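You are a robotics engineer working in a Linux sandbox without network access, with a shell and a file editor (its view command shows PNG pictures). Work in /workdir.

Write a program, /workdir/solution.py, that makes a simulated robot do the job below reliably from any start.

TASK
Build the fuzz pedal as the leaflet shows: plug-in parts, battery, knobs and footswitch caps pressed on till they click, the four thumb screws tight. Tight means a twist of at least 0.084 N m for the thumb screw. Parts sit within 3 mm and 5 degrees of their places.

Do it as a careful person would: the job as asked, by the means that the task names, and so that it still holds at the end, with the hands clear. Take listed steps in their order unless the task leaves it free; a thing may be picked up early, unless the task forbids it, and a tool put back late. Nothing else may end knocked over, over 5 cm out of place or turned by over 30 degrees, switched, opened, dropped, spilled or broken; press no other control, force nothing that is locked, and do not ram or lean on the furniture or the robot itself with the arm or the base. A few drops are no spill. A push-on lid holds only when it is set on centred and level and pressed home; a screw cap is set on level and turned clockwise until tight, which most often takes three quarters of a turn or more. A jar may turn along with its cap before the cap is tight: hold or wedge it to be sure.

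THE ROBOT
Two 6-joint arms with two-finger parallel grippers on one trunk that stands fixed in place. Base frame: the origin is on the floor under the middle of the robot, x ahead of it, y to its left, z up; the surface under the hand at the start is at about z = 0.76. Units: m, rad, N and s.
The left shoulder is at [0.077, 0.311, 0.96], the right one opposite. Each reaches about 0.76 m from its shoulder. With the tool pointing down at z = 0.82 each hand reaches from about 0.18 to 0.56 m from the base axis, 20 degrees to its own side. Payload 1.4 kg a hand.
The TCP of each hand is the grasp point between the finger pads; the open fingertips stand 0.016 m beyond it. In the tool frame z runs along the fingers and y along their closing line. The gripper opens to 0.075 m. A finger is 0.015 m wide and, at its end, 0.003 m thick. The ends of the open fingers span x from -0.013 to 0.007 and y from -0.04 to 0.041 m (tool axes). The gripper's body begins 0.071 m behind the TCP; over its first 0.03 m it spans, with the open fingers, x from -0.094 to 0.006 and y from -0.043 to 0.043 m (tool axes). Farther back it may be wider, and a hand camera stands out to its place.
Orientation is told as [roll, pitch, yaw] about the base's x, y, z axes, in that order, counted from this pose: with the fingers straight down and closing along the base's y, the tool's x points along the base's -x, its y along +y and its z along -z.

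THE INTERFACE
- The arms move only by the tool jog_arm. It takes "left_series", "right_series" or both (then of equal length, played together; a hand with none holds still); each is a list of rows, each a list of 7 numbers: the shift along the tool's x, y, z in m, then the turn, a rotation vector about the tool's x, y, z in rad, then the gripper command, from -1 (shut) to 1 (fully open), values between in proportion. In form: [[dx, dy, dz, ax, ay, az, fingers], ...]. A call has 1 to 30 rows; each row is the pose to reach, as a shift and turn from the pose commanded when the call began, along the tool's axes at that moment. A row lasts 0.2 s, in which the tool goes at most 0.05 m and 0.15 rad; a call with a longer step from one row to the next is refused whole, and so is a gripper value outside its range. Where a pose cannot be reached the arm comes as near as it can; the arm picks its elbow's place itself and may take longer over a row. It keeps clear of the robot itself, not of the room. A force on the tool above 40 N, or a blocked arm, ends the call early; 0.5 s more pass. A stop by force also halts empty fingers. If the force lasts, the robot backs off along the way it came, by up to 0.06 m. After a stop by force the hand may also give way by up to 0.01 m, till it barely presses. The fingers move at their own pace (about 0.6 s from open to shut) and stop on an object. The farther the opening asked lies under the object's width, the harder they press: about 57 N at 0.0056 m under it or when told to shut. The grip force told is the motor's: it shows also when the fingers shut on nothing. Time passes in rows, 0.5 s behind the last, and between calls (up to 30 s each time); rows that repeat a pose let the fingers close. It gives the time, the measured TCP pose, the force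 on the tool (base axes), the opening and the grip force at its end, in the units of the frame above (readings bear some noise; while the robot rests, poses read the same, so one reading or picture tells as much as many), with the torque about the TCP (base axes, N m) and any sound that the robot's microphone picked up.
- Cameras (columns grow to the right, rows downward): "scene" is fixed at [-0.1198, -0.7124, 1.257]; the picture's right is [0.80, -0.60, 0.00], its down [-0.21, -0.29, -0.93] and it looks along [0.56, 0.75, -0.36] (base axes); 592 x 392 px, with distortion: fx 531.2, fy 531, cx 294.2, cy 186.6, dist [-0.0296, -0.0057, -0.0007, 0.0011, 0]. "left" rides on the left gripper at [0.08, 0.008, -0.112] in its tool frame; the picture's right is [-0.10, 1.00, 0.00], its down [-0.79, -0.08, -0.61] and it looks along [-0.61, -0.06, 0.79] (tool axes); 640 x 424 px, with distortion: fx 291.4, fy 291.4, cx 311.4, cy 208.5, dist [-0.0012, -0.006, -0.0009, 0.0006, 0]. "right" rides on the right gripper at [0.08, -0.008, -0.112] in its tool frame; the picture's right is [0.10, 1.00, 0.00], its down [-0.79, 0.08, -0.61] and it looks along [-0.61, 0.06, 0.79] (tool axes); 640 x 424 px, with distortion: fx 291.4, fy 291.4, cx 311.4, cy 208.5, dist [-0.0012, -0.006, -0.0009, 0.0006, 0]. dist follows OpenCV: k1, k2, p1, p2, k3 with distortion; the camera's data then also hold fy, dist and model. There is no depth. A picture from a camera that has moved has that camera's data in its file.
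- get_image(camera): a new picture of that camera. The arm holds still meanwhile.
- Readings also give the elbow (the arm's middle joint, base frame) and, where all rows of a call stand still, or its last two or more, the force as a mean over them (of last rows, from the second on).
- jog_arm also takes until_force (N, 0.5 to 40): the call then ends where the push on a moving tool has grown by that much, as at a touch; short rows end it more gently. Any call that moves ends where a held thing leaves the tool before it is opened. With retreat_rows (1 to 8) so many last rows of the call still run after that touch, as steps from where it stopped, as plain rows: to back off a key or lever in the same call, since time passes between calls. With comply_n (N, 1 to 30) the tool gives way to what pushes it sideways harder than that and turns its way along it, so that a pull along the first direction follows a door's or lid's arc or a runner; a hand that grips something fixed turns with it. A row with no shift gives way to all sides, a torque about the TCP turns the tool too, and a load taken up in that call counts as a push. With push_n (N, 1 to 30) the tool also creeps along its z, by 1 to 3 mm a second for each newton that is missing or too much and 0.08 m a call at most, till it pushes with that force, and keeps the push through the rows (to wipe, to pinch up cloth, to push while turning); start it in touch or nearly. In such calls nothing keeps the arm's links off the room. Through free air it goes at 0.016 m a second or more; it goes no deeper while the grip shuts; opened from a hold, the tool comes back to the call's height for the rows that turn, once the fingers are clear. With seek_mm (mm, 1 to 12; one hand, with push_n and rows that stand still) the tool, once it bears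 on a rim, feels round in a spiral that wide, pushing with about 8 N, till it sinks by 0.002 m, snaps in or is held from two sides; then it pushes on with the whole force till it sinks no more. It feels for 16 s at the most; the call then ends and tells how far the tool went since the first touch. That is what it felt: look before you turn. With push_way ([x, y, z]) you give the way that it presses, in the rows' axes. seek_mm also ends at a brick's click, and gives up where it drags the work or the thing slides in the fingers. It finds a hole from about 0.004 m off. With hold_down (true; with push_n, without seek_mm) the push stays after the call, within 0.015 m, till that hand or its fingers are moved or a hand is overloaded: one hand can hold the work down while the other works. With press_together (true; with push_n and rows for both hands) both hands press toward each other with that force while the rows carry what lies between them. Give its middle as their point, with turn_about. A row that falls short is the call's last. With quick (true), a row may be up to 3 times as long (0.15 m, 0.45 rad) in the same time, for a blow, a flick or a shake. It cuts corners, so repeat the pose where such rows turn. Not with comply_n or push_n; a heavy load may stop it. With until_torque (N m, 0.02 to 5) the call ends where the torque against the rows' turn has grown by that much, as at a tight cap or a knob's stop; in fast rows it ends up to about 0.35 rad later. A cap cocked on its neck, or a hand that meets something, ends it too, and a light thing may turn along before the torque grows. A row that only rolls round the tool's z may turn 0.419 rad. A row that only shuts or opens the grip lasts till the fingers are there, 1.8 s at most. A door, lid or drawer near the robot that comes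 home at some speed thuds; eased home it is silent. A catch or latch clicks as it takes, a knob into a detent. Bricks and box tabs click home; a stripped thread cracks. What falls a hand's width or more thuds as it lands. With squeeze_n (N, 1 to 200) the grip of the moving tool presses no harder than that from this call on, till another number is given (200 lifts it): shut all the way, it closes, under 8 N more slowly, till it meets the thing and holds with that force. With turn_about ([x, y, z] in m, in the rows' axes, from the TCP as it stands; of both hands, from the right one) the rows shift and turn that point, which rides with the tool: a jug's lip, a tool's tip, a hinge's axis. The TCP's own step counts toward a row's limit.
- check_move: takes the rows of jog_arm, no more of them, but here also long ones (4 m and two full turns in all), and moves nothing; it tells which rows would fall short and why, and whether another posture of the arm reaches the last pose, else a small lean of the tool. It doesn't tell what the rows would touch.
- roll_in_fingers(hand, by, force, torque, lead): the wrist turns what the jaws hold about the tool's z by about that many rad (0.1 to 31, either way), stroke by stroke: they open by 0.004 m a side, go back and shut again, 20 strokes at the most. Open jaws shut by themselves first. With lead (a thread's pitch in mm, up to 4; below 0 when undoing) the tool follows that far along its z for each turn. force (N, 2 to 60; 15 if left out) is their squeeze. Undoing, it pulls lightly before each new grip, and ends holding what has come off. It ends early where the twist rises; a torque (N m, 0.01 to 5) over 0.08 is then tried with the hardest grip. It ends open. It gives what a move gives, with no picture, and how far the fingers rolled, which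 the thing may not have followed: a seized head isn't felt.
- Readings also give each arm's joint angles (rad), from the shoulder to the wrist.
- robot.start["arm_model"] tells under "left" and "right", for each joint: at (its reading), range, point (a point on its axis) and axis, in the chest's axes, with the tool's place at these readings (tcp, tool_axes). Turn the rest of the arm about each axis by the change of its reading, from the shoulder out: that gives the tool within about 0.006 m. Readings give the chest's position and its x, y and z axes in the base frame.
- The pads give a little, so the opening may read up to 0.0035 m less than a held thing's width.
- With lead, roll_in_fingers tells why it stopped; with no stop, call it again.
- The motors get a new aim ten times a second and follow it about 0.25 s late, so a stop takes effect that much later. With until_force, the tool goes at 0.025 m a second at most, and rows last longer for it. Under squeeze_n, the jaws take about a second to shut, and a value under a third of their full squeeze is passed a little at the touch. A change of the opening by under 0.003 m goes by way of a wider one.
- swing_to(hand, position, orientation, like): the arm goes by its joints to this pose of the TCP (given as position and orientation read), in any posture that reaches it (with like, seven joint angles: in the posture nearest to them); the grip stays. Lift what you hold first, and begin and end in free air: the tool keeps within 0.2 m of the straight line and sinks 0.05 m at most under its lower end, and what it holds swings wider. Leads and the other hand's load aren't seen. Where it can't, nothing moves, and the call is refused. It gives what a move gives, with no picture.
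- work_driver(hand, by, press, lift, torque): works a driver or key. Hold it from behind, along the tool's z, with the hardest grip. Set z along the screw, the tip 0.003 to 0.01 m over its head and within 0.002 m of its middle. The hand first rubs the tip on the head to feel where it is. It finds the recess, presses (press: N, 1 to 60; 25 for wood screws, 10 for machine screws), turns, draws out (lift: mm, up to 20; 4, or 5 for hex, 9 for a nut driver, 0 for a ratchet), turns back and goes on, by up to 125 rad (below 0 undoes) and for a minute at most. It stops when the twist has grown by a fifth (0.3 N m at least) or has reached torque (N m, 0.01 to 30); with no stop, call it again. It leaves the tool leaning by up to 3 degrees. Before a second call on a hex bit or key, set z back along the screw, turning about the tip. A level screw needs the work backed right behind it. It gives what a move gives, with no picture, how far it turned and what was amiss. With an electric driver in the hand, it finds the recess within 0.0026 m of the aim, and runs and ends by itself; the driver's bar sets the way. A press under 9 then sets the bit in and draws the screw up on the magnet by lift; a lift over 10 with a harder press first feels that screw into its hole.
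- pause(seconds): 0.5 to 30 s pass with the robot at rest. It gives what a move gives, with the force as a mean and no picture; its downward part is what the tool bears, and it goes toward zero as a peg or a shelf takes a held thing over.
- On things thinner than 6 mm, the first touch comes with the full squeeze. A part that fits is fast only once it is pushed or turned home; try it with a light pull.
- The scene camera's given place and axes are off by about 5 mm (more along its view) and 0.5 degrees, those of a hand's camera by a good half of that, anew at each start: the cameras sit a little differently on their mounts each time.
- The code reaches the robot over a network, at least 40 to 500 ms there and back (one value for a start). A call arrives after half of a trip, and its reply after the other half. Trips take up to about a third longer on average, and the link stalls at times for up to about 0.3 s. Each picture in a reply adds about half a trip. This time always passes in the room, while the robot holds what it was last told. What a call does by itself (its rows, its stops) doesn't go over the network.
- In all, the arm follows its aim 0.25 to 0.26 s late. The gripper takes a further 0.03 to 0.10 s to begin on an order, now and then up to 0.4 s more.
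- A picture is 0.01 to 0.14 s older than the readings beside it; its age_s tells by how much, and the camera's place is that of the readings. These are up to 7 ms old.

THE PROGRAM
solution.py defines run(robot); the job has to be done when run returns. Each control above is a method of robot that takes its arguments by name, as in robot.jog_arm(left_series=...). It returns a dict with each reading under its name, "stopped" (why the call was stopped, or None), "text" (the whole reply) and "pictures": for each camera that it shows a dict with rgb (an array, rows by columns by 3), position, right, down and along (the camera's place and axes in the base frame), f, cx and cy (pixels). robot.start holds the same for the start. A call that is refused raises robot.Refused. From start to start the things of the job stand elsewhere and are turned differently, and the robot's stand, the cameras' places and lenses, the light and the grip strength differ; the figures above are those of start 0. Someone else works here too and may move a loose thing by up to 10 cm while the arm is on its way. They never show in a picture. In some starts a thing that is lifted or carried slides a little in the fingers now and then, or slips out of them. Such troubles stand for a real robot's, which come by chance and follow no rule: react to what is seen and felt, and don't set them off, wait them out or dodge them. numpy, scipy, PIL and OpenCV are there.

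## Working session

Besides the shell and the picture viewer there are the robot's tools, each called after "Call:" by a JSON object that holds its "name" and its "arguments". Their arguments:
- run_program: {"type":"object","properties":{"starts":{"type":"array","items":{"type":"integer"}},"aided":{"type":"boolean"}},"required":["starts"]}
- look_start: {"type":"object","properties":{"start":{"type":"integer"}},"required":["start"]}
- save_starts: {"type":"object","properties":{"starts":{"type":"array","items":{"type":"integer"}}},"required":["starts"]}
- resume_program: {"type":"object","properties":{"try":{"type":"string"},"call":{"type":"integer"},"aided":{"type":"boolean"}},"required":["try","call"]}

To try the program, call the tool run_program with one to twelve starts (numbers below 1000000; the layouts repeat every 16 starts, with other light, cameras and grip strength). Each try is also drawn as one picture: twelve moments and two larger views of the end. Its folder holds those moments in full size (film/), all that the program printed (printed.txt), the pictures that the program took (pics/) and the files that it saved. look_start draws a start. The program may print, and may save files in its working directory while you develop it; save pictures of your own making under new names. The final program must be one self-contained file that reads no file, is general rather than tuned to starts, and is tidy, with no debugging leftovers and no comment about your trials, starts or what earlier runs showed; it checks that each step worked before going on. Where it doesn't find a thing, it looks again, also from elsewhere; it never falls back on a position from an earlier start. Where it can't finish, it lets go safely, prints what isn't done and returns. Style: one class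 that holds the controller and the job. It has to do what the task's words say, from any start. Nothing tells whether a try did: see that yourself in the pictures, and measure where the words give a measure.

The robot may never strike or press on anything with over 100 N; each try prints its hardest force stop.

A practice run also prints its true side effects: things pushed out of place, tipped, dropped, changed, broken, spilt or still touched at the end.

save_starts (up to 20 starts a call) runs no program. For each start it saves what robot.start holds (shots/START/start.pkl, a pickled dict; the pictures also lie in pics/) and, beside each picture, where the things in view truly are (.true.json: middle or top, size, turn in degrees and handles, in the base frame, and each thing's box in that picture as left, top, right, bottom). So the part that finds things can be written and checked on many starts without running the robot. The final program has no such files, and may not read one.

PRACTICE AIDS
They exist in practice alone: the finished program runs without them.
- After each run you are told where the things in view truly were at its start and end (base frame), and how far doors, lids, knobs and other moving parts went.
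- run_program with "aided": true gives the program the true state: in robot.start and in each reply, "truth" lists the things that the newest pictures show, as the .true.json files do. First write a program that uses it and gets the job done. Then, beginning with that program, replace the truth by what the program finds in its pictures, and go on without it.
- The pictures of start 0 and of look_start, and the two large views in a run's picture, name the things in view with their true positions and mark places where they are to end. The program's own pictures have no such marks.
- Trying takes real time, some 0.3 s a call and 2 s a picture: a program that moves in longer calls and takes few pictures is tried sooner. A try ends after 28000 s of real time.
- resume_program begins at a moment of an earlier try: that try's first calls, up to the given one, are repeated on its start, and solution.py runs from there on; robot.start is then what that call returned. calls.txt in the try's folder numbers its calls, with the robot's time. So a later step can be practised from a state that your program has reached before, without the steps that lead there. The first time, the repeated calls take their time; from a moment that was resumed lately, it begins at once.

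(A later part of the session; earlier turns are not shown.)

```bash
cd /workdir; cat src/c_const.py | head -70; cat dev/x15.py; cat dev/e14.py | head -20; cat dev/smoke.py; ls -d runs/* 2>/dev/null | tail -8; ls
```

```text
TABLE_HEIGHT = 0.76
WIDEST, GENTLE_SQUEEZE, FULL_SQUEEZE = 0.075, 7, 200
HEADROOM = 0.097
SIGHT_LINE = np.array([-0.55, 0, 0.835])
JOINT_OFFSET = np.array([0.03, 0.02, 0.02, 0.045, 0.04, 0.045])
JOINT_SLACK = np.array([0.9, 0.8, 0.9, 1.0, 0.9, 0.6]) * 1e-3
JOINT_PLAY = np.array([2.85, 0.8, 0.6, 0.1, 0.6, 0.85]) * 1e-3
JOINT_SAG = np.array([0, 1.3, 2.7, 3.5, 3.5, 0]) * 1e-3
JOINT_SAG_DOUBT = np.array([0.01, 0.6, 1.8, 5, 4, 0.01]) * 1e-3
JOINT_FRICTION = np.array([3.8, 15, 9.5, 7, 5, 6.5]) * 1e-3
JOINT_STIFFNESS = np.array([80.0, 80, 80, 10, 10, 10])
LEAST_JOINT_STEP = np.array([1, 1.2, 2.5, 2.5, 1.5, 2]) * 1e-3
VIEWS_KEPT, ATTEMPTS = 8, 6
FINGER_END = 15.6
MAP_CORNER, MAP_SIZE = np.array([0.1, -0.55]), (700, 1100)
# The room that the gripper is given, sideways and below in mm: least at the fingertips, most at its body.
MARGINS = ((1, 0.4), (2.5, 1.8), (4.5, 4.5), (7, 8))
# The large things, each with its height over the table as the kit is laid out.
DECKS = {"board": 0.038, "panel": 0.0412, "enclosure": 0.002, "pedal": 0.04, "parts tray": 0.026, "panel tray": 0.026}
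LANDMARKS = ("board", "panel", "enclosure", "pedal")

# A colour as log(red / green) and log(blue / green), the least share of that, and its width.
HUES = {"green": (-1.05, -0.55, 0.5, 0.3), "purple": (0.8, 0.95, 0.5, 0.3), "blue": (-0.35, 0.6, 0.42, 0.25),
        "orange": (0.63, -0.95, 0.72, 0.16), "gold": (0.29, -0.9, 0.62, 0.13), "red": (1.45, -0.15, 0.55, 0.35)}
# For a colour that shadows or the mat may share: the sureness from which it counts, its cap and its weight.
COLOUR_WORTH = {"black": (0.25, 0.5, 1), "pins": (0.3, 0.9, 2), "silver": (0.1, 1, 0.4)}
BONUS = 3.0
LEAST_SUPPORT, LEAST_TINTED, LEAST_MERIT, SURE_MERIT = 0.37, 0.25, 10.0, 17.0
# How many degrees the tool may lean as it fits a part, where that is not 42.
MOST_LEAN = {"knob": 25, "screw": 51}
# A part has gone in when it is that far below a rim, and no farther than that from the middle of its seat.
BITE, MOST_STRAY = 2.6 * MM, 3.5 * MM
TIPPING = 22.5 * DEG
PRESSES = (7, 10, 13, 16, 20, 24, 28)
# A screw takes about five turns to run down. The twist that is asked of it includes the wrist's own friction.
STROKE, FIRM_STEP, FREE_STROKES, MOST_STROKES, SCREW_TWIST = 2.6, 0.09, 12, 22, 0.15
# How well a thing's pose in the fingers is known, along the tool's axes: as they have shut on it, and if it may have slid.
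PINCH_DOUBT = np.diag(np.square([0.5 * MM, 0.3 * MM, 0.5 * MM, DEG, 2.5 * DEG, DEG]))
SLIDE_DOUBT = np.diag(np.square([3 * MM, 0.4 * MM, 2.5 * MM, DEG, 5 * DEG, DEG]))
ON_END = np.array([[0.0, 0, -1], [-1, 0, 0], [0, 1, 0]])
FINGERTIPS = np.array([1, 0, FINGER_END]) * MM
COLUMN = np.array([(0.095 * np.cos(angle), 0.095 * np.sin(angle), 0.1) for angle in np.arange(0, 360, 15) * DEG])
# The space beside each tray's outer edge, where other things stand.
NEIGHBOURS = {"left": list(itertools.product((-0.12, 0.15), (0.112, 0.25), (-0.026, 0.006))),
              "right": list(itertools.product((-0.12, 0.15), (-0.112, -0.25), (-0.026, 0.04)))}
BENCHES = {"left": (0.36, 0.02), "right": (0.355, -0.085)}
# Where a part is set down between two grips: on the table, well out or close in, or on the near half of its tray.
RESTS = ((0.39, 0.2), (0.3, 0.27), (0.5, 0.2))
# Where, about the place that it aims at, a part is tried until it goes in.
PECKS = [(0, 0)] * 2 + [np.sqrt(0.5 + 0.48 * index) * MM * about_z(index * 2.4)[:2, 0] for index in range(20)]
# Looks at a tray: the point aimed at, from its middle, the bearing and the distance.
TRAY_VIEWS = ((0.04, 0.045, -25, 0.17), (0.05, 0, 0, 0.18), (0.04, -0.045, 35, 0.17), (-0.05, -0.045, 40, 0.17),
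              (-0.06, 0, 0, 0.17), (-0.03, 0, 0, 0.22), (-0.05, 0.045, -30, 0.17))
TRAY_HALF = (0.106, 0.1)
# Where a plate is looked for, and where else a part, with y toward the hand's own side.
PLATE_AREAS = np.array([(0.58, 0.2), (0.56, 0.12), (0.56, 0.28), (0.4, 0.2), (0.4, 0.04)])
TABLE_AREAS = np.array([*itertools.product((0.3, 0.42), (-0.1, 0.02, 0.14, 0.26, 0.38)),
                        *itertools.product((0.52, 0.6), (0, 0.36))])
# What lies on each hand's side: a plate on a tray, and the small parts.
KIT = {"left": ("board", "parts tray", "battery", "relay", "capacitor", "capacitor", "chip", "transistor", "transistor"),
       "right": ("panel", "panel tray", "cap", "cap", "knob", "knob", "knob", "screw", "screw", "screw", "screw")}
from x14 import *
import tr
NAMES={'board':'circuit','panel':'face panel','cap':'footswitch'}
def tru(b,t):
    return truth(b,NAMES.get(t.name,t.name),apply(t.pose,t.shape.middle)) if t is not None and t.pose is not None else ''
def T(b,r,n,h,*a,**k):
    if S.detail and h.held is not None: say(b,'      T',tru(b,h.held))
for m in ('line_up','push'): wrapm(m,T)
wrapm('glide',lambda b,r,n,h,*a,**k: T(b,r,n,h) if k.get('learning')==0 else 0)
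wrapm('enter',None,lambda b,h,seat:say(b,'      base',tru(b,seat.base)))
wrapm('install',lambda b,r,n,h,seat:say(b,'      all',' ; '.join(t.name+tru(b,t) for t in [h.plate,*h.parts] if t.fitted)))
T0=time.time()
def limit(b,*a,**k):
    if N(b)>300 or time.time()-T0>22*60: raise Done
wrapm('jog',None,limit)
def run(robot):
    b=PedalBuilder(Logged(robot)); steps=b.steps()
    key=lambda r:np.r_[r['pictures']['scene']['position'],r['pictures']['left']['cx']]
    if not any(np.allclose(key(robot.start),key(pickle.load(open(f'/workdir/shots/{s}/start.pkl','rb'))),atol=1e-3) for s in (97,99,101,91,94,50)): steps=steps[10:17]
    try:
        for s in steps:
            if not b.insist(*s[1:]): break
    except Done: pass
    finally:
        print(*OUT,sep=', '); LOG[0].flush()
        print(*[l.strip() for l in open('log.txt') if re.search('Setback|crack|thud',l)][:10],sep=' | ')
def sub(f,a,b):
    p='/workdir/src/'+f+'.py'; s=open(p).read(); assert s.count(a)==1,(f,a,s.count(a)); open(p,'w').write(s.replace(a,b))
sub('g_handle','''        for regrip in range(3 + inverted):
            onward = (holds + leaving).max(1, keepdims=True)
''','''        stances = np.reshape(places, (-1, 4, 4))[:, :3, 2 * spun:]
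        alike = np.abs(stances[:, None] - stances).max((2, 3)) < MM
        for regrip in range(3 + inverted):
            onward = np.where(alike, (holds + leaving).max(1), -np.inf).max(1, keepdims=True, initial=-np.inf)
''')
sub('g_handle','''        grips, inverted = grips_for(thing.name), thing.pose[2, 2] < -0.5
''','''        grips, inverted, spun = grips_for(thing.name), thing.pose[2, 2] < -0.5, HANDLES[thing.name][0][2] == "round"
''')
sub('g_handle','for each in lying if len(grips.spins) > 1]','for each in lying if spun]')
sub('g_handle','''        A thing that stands on its head may also''','''        A round thing can be gripped anew in the same ways however it is spun about its axis.
        A thing that stands on its head may also''')
s=open('/workdir/src/g_handle.py').read()
a=s.index('        for room, open_maps in ((9 * MM'); e=s.index('        place, index = np.unravel_index')
sub('g_handle',s[a:e],'''        ends = (np.array(goals)[:, None] @ grips.spins).reshape(-1, 4, 4)
        upright = grips.poses[:, 2, 2] < -np.cos(MOST_LEAN.get(thing.name, 42) * DEG)
        leaving = self.rate_places(hand, grips, upright, ends, maps, 5 * MM)
"""runs the job's control flow on a kinematic fake robot with perception stubbed out"""
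import sys,faulthandler; faulthandler.dump_traceback_later(280,exit=True)
from tr import *
import importlib
if len(sys.argv)>2: importlib.import_module(sys.argv[2])
P.screw=lambda *a:0
class Fake:
    class Refused(Exception): pass
    def __init__(s,b):
        s.b=b; s.n=0; s.r={'stopped':None,'text':'','clock':0}; s.cmd={h.side:h.command for h in b.hands}; s.w={h.side:h.width for h in b.hands}; s.expect=0; s.turns=0; s.fill()
    def fill(s):
        for h in s.b.hands:
            j=joints_for(h.arm,s.cmd[h.side]); j=np.clip(h.joints,j-h.lead[1],j-h.lead[0]); T=tool_pose(h.arm,j+np.sign(j-h.joints)*JOINT_PLAY); k=h.side
            s.r.update({k+'_position':T[:3,3],k+'_orientation':Rotation.from_matrix(T[:3,:3]@TOOL_DOWN).as_euler('xyz'),k+'_width':s.w[k],k+'_ft_force':[0,0,0],k+'_ft_torque':[0,0,0.2*(s.turns%8>4)],k+'_joint angles':[0]*7,k+'_gripper_force':0})
        s.n+=1; return dict(s.r)
    def jog_arm(s,**kw):
        for k in s.cmd:
            rows=kw.get(k+'_series')
            if rows:
                R=np.array(rows); assert len(R)<=30
                d=np.diff(np.vstack([np.zeros(7),R]),axis=0); assert np.linalg.norm(d[:,:3],axis=1).max()<=0.05
                s.cmd[k]=s.cmd[k]@frame(R[-1,:3],turn(R[-1,3:6])); s.w[k]=(R[-1,6]+1)/2*WIDEST or s.expect-0.001
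                s.turns+=kw.get('squeeze_n',200)<200
        return s.fill()
    def swing_to(s,**k): s.cmd[k['hand']]=getattr(s.b,k['hand']).read; return s.fill()
side=sys.argv[1]
b=thaw('/workdir/runs/029_start86/ck78.pkl' if side=='left' else '/workdir/runs/029_start83/ck425.pkl'); b.robot=F=Fake(b); b.left.upset=b.right.upset=False
class Fits(dict):
    def get(s,k,d=None): return Record(taken=True,support=1,count=1)
b.views[-1].fits=Fits()
for v in b.views: v.fits=Fits()
P.look=P.measure=P.read_pointer=lambda *a:True; prog.match=lambda *a:Record(support=1,merit=0)
def insp(b,h,t):
    if abs(t.pose[2,3]-0.758)<0.009 or t.pose[0,3]>0.47:
        fall=b.ground(apply(t.pose,[t.shape.middle]),t)[0]-apply(t.pose,t.shape.skin)[:,2].min(); b.put(t,b.table,nudged(t.pose,np.r_[0,0,fall-0.0008,0.04,0.03,0.05]),doubt(1,1,1,1)); b.level(t); say(b,'level',ps(t.pose))
    return True
P.inspect=insp
P.find_pedal=P.survey=lambda *a:None
g0=P.grip
def grip(b,h,t,g): F.expect=g.width; g0(b,h,t,g)
P.grip=grip
p0=P.push
def push(b,h,p,f): b.clicked|=bool(np.linalg.norm(f[-1])>12); return p0(b,h,p,f*0)
P.push=push
steps=b.steps()
if side=='right':
    b.left.plate.fitted=True; b.inner[0].thing=b.left.plate; b.right.plate.fitted=False
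b.inner[0].thing=b.left.plate; b.inner[0].place=b.inner[0].places[0]
steps=steps[3:10] if side=='left' else steps[10:]
for s in steps:
    if s[0].startswith('tighten'): F.expect=0.0126
    b.insist(*s[1:])
for h in b.hands: b.insist(b.park,h)
print(OUT)
runs/033_start102
runs/033_start50
runs/033_start86
runs/033_start91
runs/033_start93
runs/033_start94
runs/033_start97
runs/033_start99
cache
dev
pics
runs
shots
solution.py
solution_028.py
solution_030.py
solution_031tidy.py
src
src_bak_018
src_bak_020
src_bak_021
src_bak_022
src_bak_024
src_bak_025
src_bak_026
src_bak_028
src_bak_029
src_bak_030
start0
sv
v
```

```bash
cd /workdir; cp -r src src_bak_031; cat > dev/e15.py <<'EOF'
def sub(f,a,b):
    p='/workdir/src/'+f+'.py'; s=open(p).read(); assert s.count(a)==1,(f,a,s.count(a)); open(p,'w').write(s.replace(a,b))
sub('g_handle','''    def press_home(self, hand, seat):
        """Presses with the shut fingertips on a part that is in its seat but has not clicked."""''','''    def press_home(self, hand, seat, forces):
        """Presses with the shut fingertips on a part that is in its seat but not right down; tells whether it clicked."""''')
sub('g_handle','''        thing = seat.thing
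        top = apply(''','''        thing, self.clicked = seat.thing, False
        top = apply(''')
sub('g_handle','FINGERTIPS), [*seat.forces, 34])','FINGERTIPS), forces)')
sub('h_job','and self.press_home(hand, seat):','and self.press_home(hand, seat, [*seat.forces, 34]):')
sub('h_job','''    def install(self, hand, seat):''','''    def firm_up(self, hand, seat):
        """Looks at a plugged part again, and presses it down if it has crept up while the others went in."""
        thing = seat.thing
        self.put(thing, seat.base, shifted(seat.base.pose @ seat.place, UP * MM), doubt(0.3, 1, 1.5, 1))
        if self.sits(hand, seat, seat.rims[0] - MM) and self.miss(seat, thing)[2] > MOST_CREEP:
            self.press_home(hand, seat, seat.forces[:5])
        self.put(thing, seat.base, seat.base.pose @ seat.place, doubt(0.3, 0.3, 0.5, 1))

    def install(self, hand, seat):''')
sub('h_job','''        return (prepare(left) + fit(left, self.inner) + prepare(right) + fit(right, lid + screws)
''','''        checks = [(f"check a {seat.name}", self.firm_up, left, seat) for seat in self.inner if seat.base is board]
        return (prepare(left) + fit(left, self.inner) + checks + prepare(right) + fit(right, lid + screws)
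''')
sub('c_const','''TIPPING = ''','''MOST_CREEP = 1.3 * MM
TIPPING = ''')
EOF
python3 dev/e15.py; cat dev/build.py; cat dev/x14.py; grep -n "^import\|^from\|prog" dev/tr.py | head -20; grep -n "clicked" src/f_move.py
```

```text
import glob,os,sys,types
ORDER=['a_geom','b_sight','c_const','c_kit','d_belief','e_find','f_move','g_handle','h_job']
def text(): return ''.join(open(f'/workdir/src/{n}.py').read() for n in ORDER if os.path.exists(f'/workdir/src/{n}.py'))
def load():
    m=types.ModuleType('prog'); sys.modules['prog']=m
    for_tb=f'/tmp/prog_{os.getpid()}.py'; t=text(); open(for_tb,'w').write(t)
    exec(compile(t,for_tb,'exec'),m.__dict__); return m
if __name__=='__main__': open('/workdir/solution.py','w').write(text())
from tr import *
def a_wind(b,r,n,h,seat,start,end,opening,**k):
    if opening==0: say(b,' wind',seat.strokes,k['squeeze_n'],'T',h.twist,'w',round(h.width*1000,1),'grip',r['right_gripper_force'],'pedal yaw',round(yaw_of(b.pedal.pose)/DEG,1),'off',v3((h.pose[:3,3]-b.around_screw(h,seat,0)[:3,3])*1000),v3(h.force))
wrapm('wind',a_wind)
def b_ch(b,h): S.loc=h.held.local.copy()
def a_ch(b,r,n,h):
    s=step_between(S.loc,h.held.local)
    if h.held.name not in DECKS and np.linalg.norm(s[:3])>0.001: say(b,'  SLID',v3(s[:3]*1000),v3(s[3:]/DEG)); snap(b,'slid',[h.held],3)
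wrapm('check_hold',a_ch,b_ch)
wrapm('touch_off',lambda b,r,n,h,seat:say(b,' touched',v3(step_between(S.loc,h.held.local)[:3]*1000)))
def a_j(b,r,n,h,*a,**k):
    if k.get('squeeze_n')==7: say(b,'  soft',round(h.width*1000,1),r[h.side+'_gripper_force'],v3(h.force))
wrapm('jog',a_j)
wrapm('proposals',lambda b,r,n,t,*a:say(b,'props',t.name,' | '.join(f'{f.merit:.0f} v{f.vote:.2f} {v3(f.spot[:2]*1000)} t{tilt_of(f.pose)/DEG:.0f}' for f in r[:4])))
def b_inspect(b,h,t): S.near={id(o):o.pose.copy() for o in h.parts if o.pose is not None and o is not t}
def a_inspect(b,r,n,h,t):
    for o in h.parts:
        if id(o) in S.near and not o.fitted:
            s=step_between(S.near[id(o)],o.pose)
            if np.linalg.norm(s[:3])>0.002: say(b,'  neighbour',o.name,v3(s[:3]*1000),v3(s[3:]/DEG))
wrapm('inspect',a_inspect,b_inspect)

def run(robot):
    b=PedalBuilder(Logged(robot))
    try: b.build()
    finally:
        print(*OUT,sep=', '); LOG[0].flush()
        print(*[l.strip() for l in open('log.txt') if re.search('Setback|Not done|is built|crack|thud',l)][:10],sep=' | ')
2:from runner import *
3:import re
12:prog.print=lambda *a: (print(*a,file=LOG[0] or sys.stdout,flush=True))
```

```bash
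cd /workdir; cat > dev/x16.py <<'EOF'
from x14 import *
NAMES={'board':'circuit','panel':'face panel','cap':'footswitch'}
def tru(b,t):
    return truth(b,NAMES.get(t.name,t.name),apply(t.pose,t.shape.middle)) if t is not None and t.pose is not None else ''
def al(b,h): say(b,'      all',' ; '.join(t.name+tru(b,t) for t in [h.plate,*h.parts] if t.fitted))
wrapm('install',lambda b,r,n,h,seat:al(b,h))
wrapm('firm_up',lambda b,r,n,h,seat:(say(b,'FIRMED',seat.name,b.clicked),al(b,h)),lambda b,h,seat:say(b,'FIRM',seat.name))
wrapm('press_home',None,lambda b,h,seat,f:say(b,'  PH miss',v3(b.miss(seat,seat.thing)[:3]*1000)))
prog.MOST_CREEP=-0.009
T0=time.time()
def run(robot):
    b=PedalBuilder(Logged(robot)); steps=b.steps()
    try:
        for s in steps[:5]+steps[7:8]:
            if time.time()-T0>9*60 or not b.insist(*s[1:]): break
        for s in steps[10:16]:
            if time.time()-T0>15*60: break
            if s[3].thing is not None: b.insist(*s[1:])
        b.look(b.left); al(b,b.left)
    except Done: pass
    finally:
        print(*OUT,sep=', '); LOG[0].flush()
        print(*[l.strip() for l in open('log.txt') if re.search('Setback|crack|thud',l)][:10],sep=' | ')
EOF
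grep -n "press_home" dev/tr.py dev/runner.py; head -5 runs/033_start50/solution.py 2>/dev/null; ls runs/033_start50 | head -20
cat > solution.py <<'EOF'
import sys
sys.path.insert(0,'/workdir/dev')
from x16 import run
EOF
python3 -c "import solution"
```

```text
dev/tr.py:67:wrapm('press_home',lambda b,r,n,*a:say(b,'PRESS_HOME',r))
import sys; sys.path.insert(0,"/workdir/dev")
from x15 import run
ca164_chip.pkl
ca16_capacitor.pkl
ca16_chip.pkl
ca178_chip.pkl
ca184_chip.pkl
calls.pkl
calls.txt
ck121.pkl
ck157.pkl
ck16.pkl
ck46.pkl
ck82.pkl
film
film.png
log.txt
p0023tour.jpg
p0046tour.jpg
p0059lift.jpg
p0061aim.jpg
p0065aim.jpg
```

Call:
{"name": "run_program", "arguments": {"starts": [96,102,92], "aided": true}}

```text
start 96: the program ran to its end; ended at 534 s after 264 calls; force stops 0; side effects: none; picture: runs/034_start96/film.png
truly, at the start (base frame, m): circuit board middle [0.618, 0.178, 0.817], turned -90.0 degrees; pedal face panel middle [0.589, -0.217, 0.805], turned -93.0 degrees; transistor middle [0.478, 0.139, 0.793], turned -103.0 degrees; capacitor middle [0.552, 0.09, 0.795], turned -123.0 degrees; capacitor middle [0.589, 0.256, 0.795], turned 116.0 degrees; amplifier chip middle [0.559, 0.134, 0.791], turned 69.0 degrees; relay middle [0.613, 0.101, 0.794], turned 38.0 degrees; pedal battery middle [0.489, 0.194, 0.8], turned 18.0 degrees; thumb screw middle [0.464, -0.138, 0.796], turned 177.0 degrees; thumb screw middle [0.461, -0.186, 0.796], turned 177.0 degrees; thumb screw middle [0.465, -0.253, 0.795], turned 28.0 degrees; thumb screw middle [0.456, -0.282, 0.796], turned 177.0 degrees; pedal knob middle [0.503, -0.14, 0.794], turned -93.0 degrees; pedal knob middle [0.499, -0.212, 0.794], turned -43.0 degrees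; pedal knob middle [0.495, -0.284, 0.794], turned 7.0 degrees; footswitch cap middle [0.501, -0.176, 0.791], turned -93.0 degrees
truly, at the end (base frame, m): circuit board middle [0.373, 0.012, 0.792], turned -91.0 degrees; pedal face panel middle [0.589, -0.217, 0.805], turned -93.0 degrees; transistor middle [0.349, -0.019, 0.781], turned 157.0 degrees; transistor middle [0.553, 0.208, 0.793], turned -160.0 degrees; capacitor middle [0.372, -0.019, 0.783], turned -125.0 degrees; capacitor middle [0.373, 0.043, 0.783], turned 105.0 degrees; amplifier chip middle [0.559, 0.134, 0.791], turned 69.0 degrees; relay middle [0.613, 0.101, 0.794], turned 38.0 degrees; pedal battery middle [0.489, 0.194, 0.8], turned 18.0 degrees; thumb screw middle [0.464, -0.138, 0.796], turned 177.0 degrees; thumb screw middle [0.461, -0.186, 0.796], turned 177.0 degrees; thumb screw middle [0.465, -0.253, 0.795], turned 28.0 degrees; thumb screw middle [0.456, -0.282, 0.796], turned 177.0 degrees; pedal knob middle [0.503, -0.14, 0.794], turned -93.0 degrees; pedal knob middle [0.499, -0.212, 0.794], turned -43.0 degrees; pedal knob middle [0.495, -0.284, 0.794], turned 7.0 degrees
surve 16, fetch 30, boar 42, capa 39, capa 39, tran 37, capa 21, capa 20, tran 19

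start 102: the program ran to its end; ended at 562 s after 268 calls; force stops 0; side effects: none; picture: runs/034_start102/film.png
truly, at the start (base frame, m): circuit board middle [0.618, 0.178, 0.817], turned -90.0 degrees; pedal face panel middle [0.606, -0.218, 0.805], turned -90.0 degrees; transistor middle [0.489, 0.246, 0.794], turned -90.0 degrees; transistor middle [0.545, 0.146, 0.793], turned 44.0 degrees; capacitor middle [0.497, 0.203, 0.795], turned -5.0 degrees; capacitor middle [0.602, 0.104, 0.795], turned 6.0 degrees; amplifier chip middle [0.473, 0.145, 0.791], turned 94.0 degrees; relay middle [0.536, 0.11, 0.795], turned 38.0 degrees; pedal battery middle [0.538, 0.218, 0.795], turned -86.0 degrees; thumb screw middle [0.477, -0.146, 0.796], turned -180.0 degrees; thumb screw middle [0.477, -0.194, 0.796], turned -180.0 degrees; thumb screw middle [0.474, -0.258, 0.795], turned 172.0 degrees; thumb screw middle [0.477, -0.29, 0.796], turned -180.0 degrees; pedal knob middle [0.516, -0.146, 0.794], turned -90.0 degrees; pedal knob middle [0.516, -0.218, 0.794], turned -40.0 degrees; pedal knob middle [0.516, -0.29, 0.794], turned 10.0 degrees
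truly, at the end (base frame, m): circuit board middle [0.391, 0.022, 0.792], turned -89.0 degrees; pedal face panel middle [0.606, -0.218, 0.805], turned -90.0 degrees; transistor middle [0.368, -0.01, 0.781], turned -127.0 degrees; transistor middle [0.545, 0.146, 0.793], turned 44.0 degrees; capacitor middle [0.391, -0.009, 0.783], turned 137.0 degrees; capacitor middle [0.391, 0.053, 0.783], turned 25.0 degrees; amplifier chip middle [0.473, 0.145, 0.791], turned 94.0 degrees; relay middle [0.536, 0.11, 0.795], turned 38.0 degrees; pedal battery middle [0.538, 0.218, 0.795], turned -86.0 degrees; thumb screw middle [0.477, -0.146, 0.796], turned -180.0 degrees; thumb screw middle [0.477, -0.194, 0.796], turned -180.0 degrees; thumb screw middle [0.474, -0.258, 0.795], turned 172.0 degrees; thumb screw middle [0.477, -0.29, 0.796], turned -180.0 degrees; pedal knob middle [0.516, -0.146, 0.794], turned -90.0 degrees; pedal knob middle [0.516, -0.218, 0.794], turned -40.0 degrees; pedal knob middle [0.516, -0.29, 0.794], turned 10.0 degrees
surve 16, fetch 35, boar 33, capa 33, capa 44, tran 49, capa 19, capa 19, tran 19

start 92: the program ran to its end; ended at 425 s after 173 calls; force stops 0; side effects: none; picture: runs/034_start92/film.png
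truly, at the start (base frame, m): circuit board middle [0.618, 0.178, 0.817], turned -90.0 degrees; pedal face panel middle [0.606, -0.218, 0.805], turned -90.0 degrees; transistor middle [0.474, 0.208, 0.793], turned 50.0 degrees; transistor middle [0.575, 0.09, 0.793], turned -80.0 degrees; capacitor middle [0.544, 0.167, 0.795], turned -107.0 degrees; capacitor middle [0.485, 0.155, 0.795], turned -83.0 degrees; amplifier chip middle [0.577, 0.266, 0.791], turned 167.0 degrees; relay middle [0.64, 0.096, 0.794], turned 104.0 degrees; pedal battery middle [0.538, 0.218, 0.795], turned -86.0 degrees; thumb screw middle [0.477, -0.146, 0.796], turned -180.0 degrees; thumb screw middle [0.477, -0.194, 0.796], turned -180.0 degrees; thumb screw middle [0.477, -0.242, 0.796], turned -180.0 degrees; thumb screw middle [0.477, -0.29, 0.796], turned -180.0 degrees; pedal knob middle [0.516, -0.146, 0.794], turned -90.0 degrees; pedal knob middle [0.516, -0.218, 0.794], turned -40.0 degrees; pedal knob middle [0.516, -0.29, 0.794], turned 10.0 degrees
truly, at the end (base frame, m): circuit board middle [0.602, 0.056, 0.778], turned -66.0 degrees; pedal face panel middle [0.606, -0.218, 0.805], turned -90.0 degrees; transistor middle [0.474, 0.208, 0.793], turned 50.0 degrees; transistor middle [0.633, 0.066, 0.765], turned 66.0 degrees; capacitor middle [0.544, 0.167, 0.795], turned -107.0 degrees; capacitor middle [0.485, 0.155, 0.795], turned -83.0 degrees; amplifier chip middle [0.577, 0.266, 0.791], turned 167.0 degrees; relay middle [0.64, 0.096, 0.794], turned 104.0 degrees; pedal battery middle [0.538, 0.218, 0.795], turned -86.0 degrees; thumb screw middle [0.477, -0.146, 0.796], turned -180.0 degrees; thumb screw middle [0.477, -0.194, 0.796], turned -180.0 degrees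; thumb screw middle [0.477, -0.242, 0.796], turned -180.0 degrees; thumb screw middle [0.477, -0.29, 0.796], turned -180.0 degrees; pedal knob middle [0.516, -0.146, 0.794], turned -90.0 degrees; pedal knob middle [0.516, -0.218, 0.794], turned -40.0 degrees; pedal knob middle [0.516, -0.29, 0.794], turned 10.0 degrees
surve 16, fetch 28, boar 128 FAILED
Setback: stopped in row 14 (left hand): the held thing left the tool; the commanded pose is now the measured one. | Setback: the board is not to be seen. | Setback: the board is not to be seen. | Setback: the board is not to be seen. | Setback: the board is not where it was. | Setback: the board is not to be seen.
```

```bash
cd /workdir; for d in runs/034_*; do echo == $d; grep -n "FIRM\|PH miss\| all \|Setback\|PRESS_HOME\|sits\|snap" $d/log.txt | cut -c1-420; done
```

```text
== runs/034_start102
38:  84 sits True [-0.1 -0.4 -0.0][0.1 -0.3 -0.1] board s0.67 n450 u1.6 ; board s0.58 n384 u2.8
39:  84       all board[0.391, 0.021, 0.792] yaw -90.0 tilt 0
53: 113   !! None heard: snap
57: 117       all board[0.391, 0.021, 0.792] yaw -89.0 tilt 0 ; capacitor[0.391, -0.01, 0.783] yaw 132.0 tilt 1
71: 157   !! None heard: snap
75: 161       all board[0.39, 0.021, 0.792] yaw -89.0 tilt 0 ; capacitor[0.39, -0.01, 0.783] yaw 137.0 tilt 1 ; capacitor[0.39, 0.052, 0.783] yaw 25.0 tilt 1
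90: 206   !! None heard: snap
94: 210       all board[0.391, 0.022, 0.792] yaw -89.0 tilt 0 ; capacitor[0.392, -0.009, 0.784] yaw 138.0 tilt 0 ; capacitor[0.391, 0.053, 0.783] yaw 25.0 tilt 0 ; transistor[0.368, -0.01, 0.781] yaw -127.0 tilt 1
96: 210 FIRM capacitor
97: 216 sits True [0.2 0.1 1.4][0.7 0.9 0.1] capacitor s0.69 n39 u1.0 ; capacitor s0.87 n39 u2.2
98: 216   PH miss [0.2 0.1 1.4]
105: 229 PRESS_HOME False
106: 229 FIRMED capacitor False
107: 229       all board[0.391, 0.022, 0.792] yaw -89.0 tilt 0 ; capacitor[0.391, -0.01, 0.783] yaw 137.0 tilt 0 ; capacitor[0.391, 0.053, 0.783] yaw 25.0 tilt 0 ; transistor[0.368, -0.01, 0.781] yaw -127.0 tilt 1
109: 229 FIRM capacitor
110: 234 sits True [0.0 0.2 0.8][-0.4 -0.7 -0.0] capacitor s0.77 n39 u1.2 ; capacitor s0.83 n38 u1.4
111: 234   PH miss [0.0 0.2 0.8]
118: 248 PRESS_HOME False
119: 248 FIRMED capacitor False
120: 248       all board[0.391, 0.022, 0.792] yaw -89.0 tilt 0 ; capacitor[0.391, -0.009, 0.783] yaw 137.0 tilt 0 ; capacitor[0.391, 0.053, 0.783] yaw 25.0 tilt 0 ; transistor[0.368, -0.01, 0.781] yaw -127.0 tilt 0
122: 248 FIRM transistor
123: 253 sits True [0.5 -0.3 0.6][-0.0 0.8 -0.1] transistor s0.70 n40 u1.5 ; transistor s0.67 n32 u1.9
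124: 253   PH miss [0.5 -0.3 0.6]
131: 267 PRESS_HOME False
132: 267 FIRMED transistor False
133: 267       all board[0.391, 0.022, 0.792] yaw -89.0 tilt 0 ; capacitor[0.391, -0.009, 0.783] yaw 137.0 tilt 0 ; capacitor[0.391, 0.053, 0.783] yaw 25.0 tilt 0 ; transistor[0.368, -0.01, 0.781] yaw -127.0 tilt 0
134: 268       all board[0.391, 0.022, 0.792] yaw -89.0 tilt 0 ; capacitor[0.391, -0.009, 0.783] yaw 137.0 tilt 0 ; capacitor[0.391, 0.053, 0.783] yaw 25.0 tilt 0 ; transistor[0.368, -0.01, 0.781] yaw -127.0 tilt 0
== runs/034_start92
32:Setback: stopped in row 14 (left hand): the held thing left the tool; the commanded pose is now the measured one.
40:Setback: the board is not to be seen.
48:Setback: the board is not to be seen.
56:Setback: the board is not to be seen.
63:Setback: the board is not where it was.
71:Setback: the board is not to be seen.
72: 173       all 
== runs/034_start96
44:  88 sits True [-0.1 -0.3 0.1][0.1 -1.3 0.2] board s0.66 n465 u1.7 ; board s0.59 n386 u2.4
45:  88       all board[0.373, 0.012, 0.792] yaw -91.0 tilt 0
60: 123   !! None heard: snap
64: 127       all board[0.374, 0.012, 0.792] yaw -90.0 tilt 0 ; capacitor[0.373, -0.019, 0.783] yaw -132.0 tilt 1
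78: 162   !! None heard: snap
82: 166       all board[0.373, 0.012, 0.792] yaw -91.0 tilt 0 ; capacitor[0.373, -0.019, 0.783] yaw -125.0 tilt 3 ; capacitor[0.374, 0.043, 0.783] yaw 105.0 tilt 0
96: 199   !! None heard: snap
100: 203       all board[0.373, 0.012, 0.792] yaw -91.0 tilt 0 ; capacitor[0.373, -0.019, 0.783] yaw -125.0 tilt 3 ; capacitor[0.374, 0.043, 0.783] yaw 105.0 tilt 0 ; transistor[0.35, -0.019, 0.781] yaw 157.0 tilt 1
102: 203 FIRM capacitor
103: 209 sits True [-0.2 -0.5 0.3][-1.7 0.4 -0.0] capacitor s1.05 n30 u2.3 ; capacitor s0.74 n39 u1.6
104: 209   PH miss [-0.2 -0.5 0.3]
111: 224 PRESS_HOME False
112: 224 FIRMED capacitor False
113: 224       all board[0.373, 0.012, 0.792] yaw -91.0 tilt 0 ; capacitor[0.372, -0.019, 0.783] yaw -125.0 tilt 0 ; capacitor[0.373, 0.043, 0.783] yaw 105.0 tilt 0 ; transistor[0.349, -0.019, 0.781] yaw 157.0 tilt 0
115: 224 FIRM capacitor
116: 229 sits True [-0.4 0.3 0.6][0.8 1.2 -0.2] capacitor s0.75 n39 u1.0 ; capacitor s1.04 n37 u1.6
117: 229   PH miss [-0.4 0.3 0.6]
124: 244 PRESS_HOME False
125: 244 FIRMED capacitor False
126: 244       all board[0.373, 0.012, 0.792] yaw -91.0 tilt 0 ; capacitor[0.372, -0.019, 0.783] yaw -125.0 tilt 0 ; capacitor[0.373, 0.043, 0.783] yaw 105.0 tilt 0 ; transistor[0.349, -0.019, 0.781] yaw 157.0 tilt 0
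128: 244 FIRM transistor
129: 250 sits True [-0.2 0.8 0.9][1.7 -2.8 0.1] transistor s0.68 n39 u1.8 ; transistor s0.67 n39 u3.0
130: 250   PH miss [-0.2 0.8 0.9]
137: 263 PRESS_HOME False
138: 263 FIRMED transistor False
139: 263       all board[0.373, 0.012, 0.792] yaw -91.0 tilt 0 ; capacitor[0.372, -0.019, 0.783] yaw -125.0 tilt 0 ; capacitor[0.373, 0.043, 0.783] yaw 105.0 tilt 0 ; transistor[0.349, -0.019, 0.781] yaw 157.0 tilt 0
140: 264       all board[0.373, 0.012, 0.792] yaw -91.0 tilt 0 ; capacitor[0.372, -0.019, 0.783] yaw -125.0 tilt 0 ; capacitor[0.373, 0.043, 0.783] yaw 105.0 tilt 0 ; transistor[0.349, -0.019, 0.781] yaw 157.0 tilt 0
```

```bash
cd /workdir; python3 dev/build.py; python3 -c "import solution" && cp solution.py solution_034tidy.py; sed -n 22,72p runs/034_start92/log.txt | cut -c1-220; ls runs/034_start92 | tr '\n' ' '; grep -n "def find_outline" -A48 src/e_find.py
```

```text
  29   soft 3.1 7.6 [1.0 -0.6 2.4]
  30 gripped 2.8 pre: enclosure s0.71 n440 u2.9 calls 7
  39 outline enclosure True [358.05  21.12 761.01] yaw 0.2 tilt 0.1
  44 tour enclosure s0.75 n326 u3.1 ; enclosure s0.64 n356 u4.2 [359.21  20.03 760.55] yaw 0.3 tilt 0.1
  44 ===== install left board cpu 25
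  46 plan board direct contact [22.3 0.0 8.3] w 11.4 lean 37 37 room 9
  58   soft 11.5 8.6 [-0.4 0.1 0.0]
  59 gripped 10.9 pre: board s0.65 n498 u2.1 calls 13
  61 lifted 10.9 board s0.64 n461 u0.6 [26.2 0.1 4.3]
  62   !! stopped in row 14 (left hand): the held thing left the tool; the commanded pose is now the measured one stopped in row 14 (left hand): the held thing left the tool; the commanded pose is now the measured one
Setback: stopped in row 14 (left hand): the held thing left the tool; the commanded pose is now the measured one.
  62 RECOVER board 0.0
  74 outline board False 
  76 outline board False 
  78 outline board False 
  80 outline board False 
  82 outline board False 
  84 outline board False 
Setback: the board is not to be seen.
  84 RECOVER None 75.3
  95 outline board False 
  97 outline board False 
  99 outline board False 
 101 outline board False 
 103 outline board False 
 105 outline board False 
Setback: the board is not to be seen.
 105 RECOVER None 75.3
 116 outline board False 
 118 outline board False 
 120 outline board False 
 122 outline board False 
 124 outline board False 
 126 outline board False 
Setback: the board is not to be seen.
 126 RECOVER None 75.3
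 137 outline board False 
 139 outline board False 
 141 outline board True [521.69 122.35 775.63] yaw 94.0 tilt 3.4
 146 tour board s0.05 n206 u2.9 ; board s0.06 n63 u3.1 [144.0 99.7 5.9][1.2 3.3 93.6]
 146 plan board REST [365.   200.   759.52] yaw 0.0 tilt 0.0 contact [22.1 0.0 11.0] w 11.4 lean 3 0 room 9
Setback: the board is not where it was.
 150 RECOVER None 21.0
 162 outline board False 
 164 outline board False 
 166 outline board False 
 168 outline board False 
 170 outline board False 
 172 outline board False 
Setback: the board is not to be seen.
 173       all 
ca16_transistor.pkl calls.pkl calls.txt ck16.pkl ck172.pkl ck44.pkl film film.png log.txt p0023tour.jpg p0044tour.jpg p0061lift.jpg p0146tour.jpg pics printed.txt solution.py 161:    def find_outline(self, thing, views, middle, half, yaws):
162-        """Finds one of the large things, which all lie about level, by its outline."""
163-        level = frame((*middle, self.table.pose[2, 3] + DECKS[thing.name]))
164-        rows = self.dependence(views[-1], level[:3, 3]) - self.dependence(self.table, level[:3, 3])
165-        spreads = np.sqrt(np.diag(rows @ self.covariance @ rows.T))
166-        plate = thing.shape.colours[0] is not None
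167-        askew = 0.05 if not plate else 0.2 if thing.pose is None else 4
168-        rough = len(views) == 1 and (plate or spreads[2] > 4 * MM)
169-        xs, ys = (np.arange(-each, each + MM, (5 if len(views) == 1 else 3) * MM) for each in half)
170-        zs = (-0.025, 0, 0.025) if rough else (0,) if len(views) == 1 else np.linspace(-2, 2, 7) * spreads[2]
171-        steps = np.array([(x, y, z, 0, 0, 0) for x in xs for y in ys for z in zs])
172-        picture = self.free_tints(views[-1], thing) if plate else None
173-        rated = []
174-        for yaw in yaws:
175-            pose, scores = level @ frame(rotation=about_z(yaw)), np.zeros(len(steps))
176-            for view in views:
177-                marks = seen_marks(view, thing.shape, pose, [], bold=True, margin=-200)
178-                if len(marks.index):
179-                    scores += edge_agreement(marks, pose[:3, 3], steps, 6 if rough else 3).sum(1)
180-                    for share, worth in ((0.85, 1), (1.2, -1)) * plate:
181-                        pixels = project(view, apply(pose, thing.shape.points[marks.index[::3]] * share) + steps[:, None, :3])
182-                        scores += sample(picture.any_tint, pixels).sum(1) * worth * 2
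183-            rated += [(scores[index], nudged(pose, steps[index])) for index in np.argsort(-scores)[:1 if plate else 2]]
184-        covariance = doubt(4, spreads[2] / MM * 0.7 + 0.7 + 6 * plate, spreads[3:5].max() / DEG + 0.2 + askew + plate, 3.5)
185-        rated.sort(key=lambda pair: -pair[0])
186-        fits = [self.fit(views, thing, pose, covariance) for _, pose in rated[:14 if plate else 5]]
187-        fit = max(fits, key=lambda each: each.merit)
188-        if fit.count < 60 or fit.support < LEAST_SUPPORT + (-0.06 if plate else 0.03):
189-            return False
190-        self.put(thing, self.table, frame((*fit.pose[:2, 3], level[2, 3]), about_z(yaw_of(fit.pose))),
191-                 doubt(100, 15 if plate else 0.3, askew, 20))
192-        if thing.name not in LANDMARKS:
193-            fit.information, fit.pull = fit.information / 20, fit.pull / 20
194-        self.take_in(views[-1], thing, fit)
195-        return True
196-
197-    def read_pointer(self, knob, views):
198-        """Turns the knob's estimate till its x axis runs along the dark line on its top; tells whether that shows."""
199-        radii, asides = np.linspace(3.2, 7.8, 11) * MM, np.arange(-10, 11) * 0.2 * MM
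200-        lines = np.array(list(itertools.product(radii, np.arange(-17, 18) * 0.2 * MM, knob.shape.high[2:])))
201-
202-        def darkness(view, yaws):
203-            light = np.log(sample(view.rgb, project(view, apply(knob.pose, lines @ about_z(-yaws)))).mean(2) + 8)
204-            light = light.reshape(len(yaws), len(radii), -1)
205-            return np.minimum(light[..., :-14], light[..., 14:]) - light[..., 7:-7]
206-
207-        yaws = np.arange(360) * DEG
208-        scores = sum((darkness(view, yaws).mean(1) * np.exp(-0.5 * np.square(asides / (1.5 * MM)))).max(1) for view in views)
209-        if scores.max() < 0.08 * len(views):
```

View /workdir/runs/034_start92/film.png

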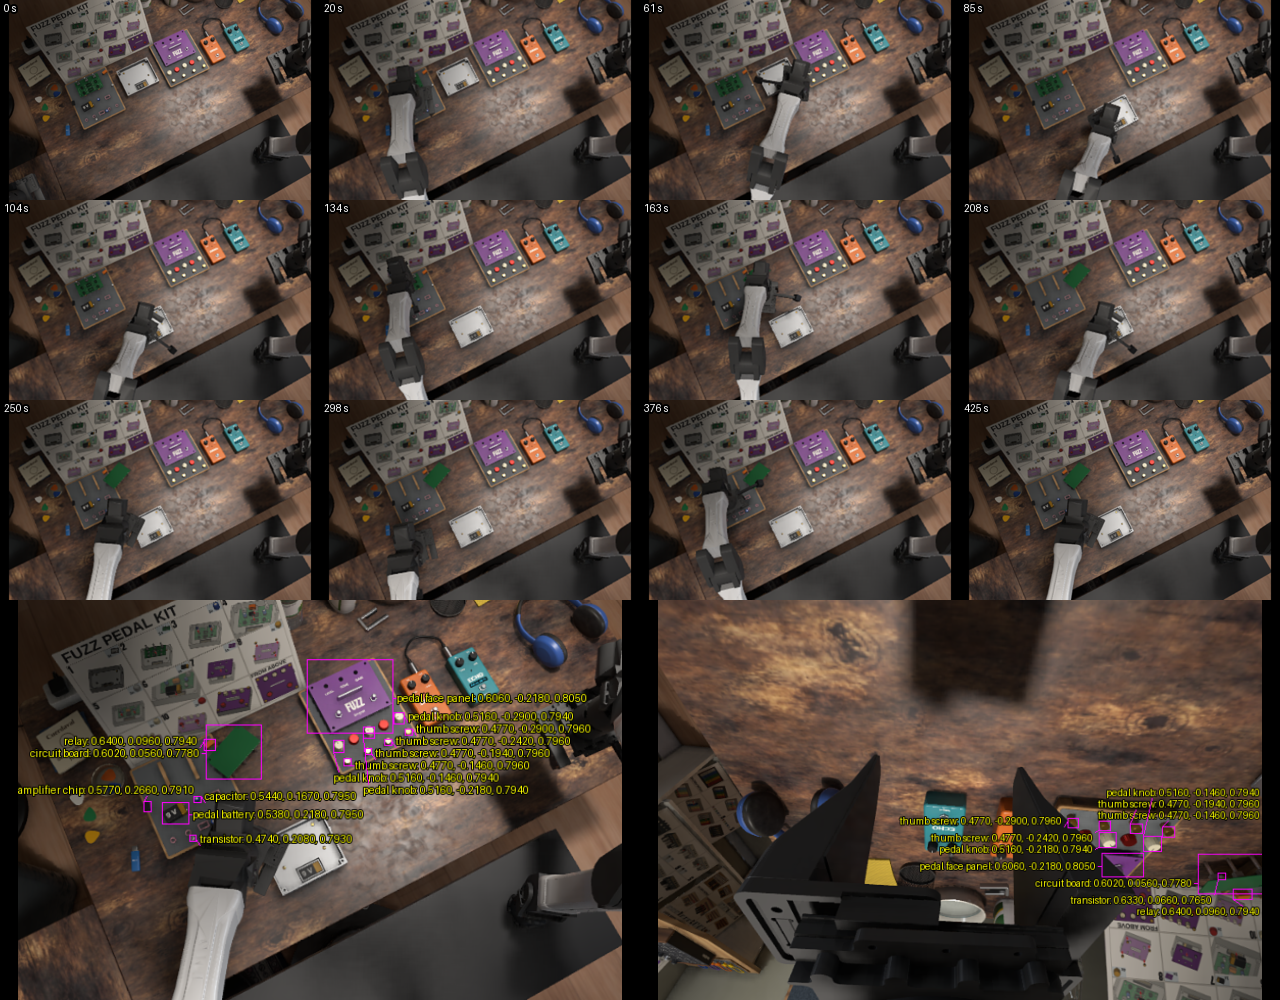

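```bash
cd /workdir; cmp solution.py solution_034tidy.py; diff solution_031tidy.py solution.py; awk 'length>130' solution.py | wc -l; awk '{ if (length>m) m=length } END {print m}' solution.py solution_031tidy.py; grep -n "open(\|pickle\|truth\|sys\.\|print(" solution.py; head -22 solution.py; python3 -m pyflakes solution.py 2>/dev/null
```

```text
498a499
> MOST_CREEP = 1.3 * MM
1663,1665c1664,1666
<     def press_home(self, hand, seat):
<         """Presses with the shut fingertips on a part that is in its seat but has not clicked."""
<         thing = seat.thing
---
>     def press_home(self, hand, seat, forces):
>         """Presses with the shut fingertips on a part that is in its seat but not right down; tells whether it clicked."""
>         thing, self.clicked = seat.thing, False
1675c1676
<         self.press(hand, apply(hand.pose, FINGERTIPS), [*seat.forces, 34])
---
>         self.press(hand, apply(hand.pose, FINGERTIPS), forces)
1857c1858
<             if self.clicked or self.sits(hand, seat, seat.rims[0] - MM) and self.press_home(hand, seat):
---
>             if self.clicked or self.sits(hand, seat, seat.rims[0] - MM) and self.press_home(hand, seat, [*seat.forces, 34]):
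1863a1865,1872
>     def firm_up(self, hand, seat):
>         """Looks at a plugged part again, and presses it down if it has crept up while the others went in."""
>         thing = seat.thing
>         self.put(thing, seat.base, shifted(seat.base.pose @ seat.place, UP * MM), doubt(0.3, 1, 1.5, 1))
>         if self.sits(hand, seat, seat.rims[0] - MM) and self.miss(seat, thing)[2] > MOST_CREEP:
>             self.press_home(hand, seat, seat.forces[:5])
>         self.put(thing, seat.base, seat.base.pose @ seat.place, doubt(0.3, 0.3, 0.5, 1))
> 
2005c2014,2015
<         return (prepare(left) + fit(left, self.inner) + prepare(right) + fit(right, lid + screws)
---
>         checks = [(f"check a {seat.name}", self.firm_up, left, seat) for seat in self.inner if seat.base is board]
>         return (prepare(left) + fit(left, self.inner) + checks + prepare(right) + fit(right, lid + screws)
0
130
1981:                print(f"Setback: {setback}.")
2024:        print("Not done: " + ", ".join(step[0] for step in steps) + "." if steps else "The pedal is built.")
"""Builds the fuzz pedal with the two arms, guided by the hand cameras."""
import functools
import itertools
from types import SimpleNamespace as Record

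import cv2
import numpy as np
from scipy.spatial import ConvexHull
from scipy.spatial.transform import Rotation

MM = 0.001
DEG = np.pi / 180
UP = np.array([0.0, 0.0, 1.0])
TOOL_DOWN = np.diag([-1.0, 1.0, -1.0])


# ---------------------------------------------------------------- geometry
# A pose is a 4 x 4 matrix; a step is a shift and a rotation vector, six numbers in all.

def turn(vector):
    return Rotation.from_rotvec(np.array(vector, float)).as_matrix()
```

```bash
cd /workdir/dev; ls ../runs/034_start96/ck*; cat > t16.py <<'EOF'
from tr import *
import glob
b=thaw(sorted(glob.glob('/workdir/runs/034_start96/ck*.pkl'),key=lambda s:int(re.findall(r'ck(\d+)',s)[0]))[-1])
old=b.inner; steps=b.steps(); h=b.left; used=set()
for seat in b.inner[1:]:
    t=[t for t in h.parts if t.name==seat.name and id(t) not in used][0]; used.add(id(t)); seat.thing=t; seat.place=seat.places[0]; t.fitted=True
    b.put(t,seat.base,seat.base.pose@seat.place,doubt(.3,.3,.5,1))
print([s[0] for s in steps[9:18]])
for s in steps[10:16]:
    thing=s[3].thing
    top = apply(thing.pose, (0, 0, thing.shape.high[2]+0.0013))
    yaws, leans = np.reshape(np.meshgrid(np.arange(0, 360, 15) * DEG, np.arange(0, 21, 5) * DEG), (2, -1))
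    tools = frame(top, leaning(yaws, leans)) @ frame(-FINGERTIPS)
    r=b.rate(h, shifted(tools, -2 * MM * UP), 0.0, b.height_maps(thing))
    print(thing.name,np.isfinite(r).sum(),r.max(),yaws[r.argmax()]/DEG,leans[r.argmax()]/DEG,len(b.viewpoints(h,thing,2)))
EOF
timeout 60 python3 t16.py
```

```text
../runs/034_start96/ck127.pkl
../runs/034_start96/ck16.pkl
../runs/034_start96/ck166.pkl
../runs/034_start96/ck203.pkl
../runs/034_start96/ck224.pkl
../runs/034_start96/ck244.pkl
../runs/034_start96/ck263.pkl
../runs/034_start96/ck46.pkl
../runs/034_start96/ck88.pkl
['fit a battery', 'check a capacitor', 'check a capacitor', 'check a chip', 'check a relay', 'check a transistor', 'check a transistor', 'find the parts on the right', 'bring the enclosure near']
capacitor 65 1.9 29.999999999999996 0.0 2
capacitor 67 1.9 59.99999999999999 0.0 2
chip 76 1.9 0.0 0.0 2
relay 63 1.9 45.0 0.0 2
transistor 76 1.9 0.0 0.0 2
transistor 78 1.9 0.0 0.0 2
```

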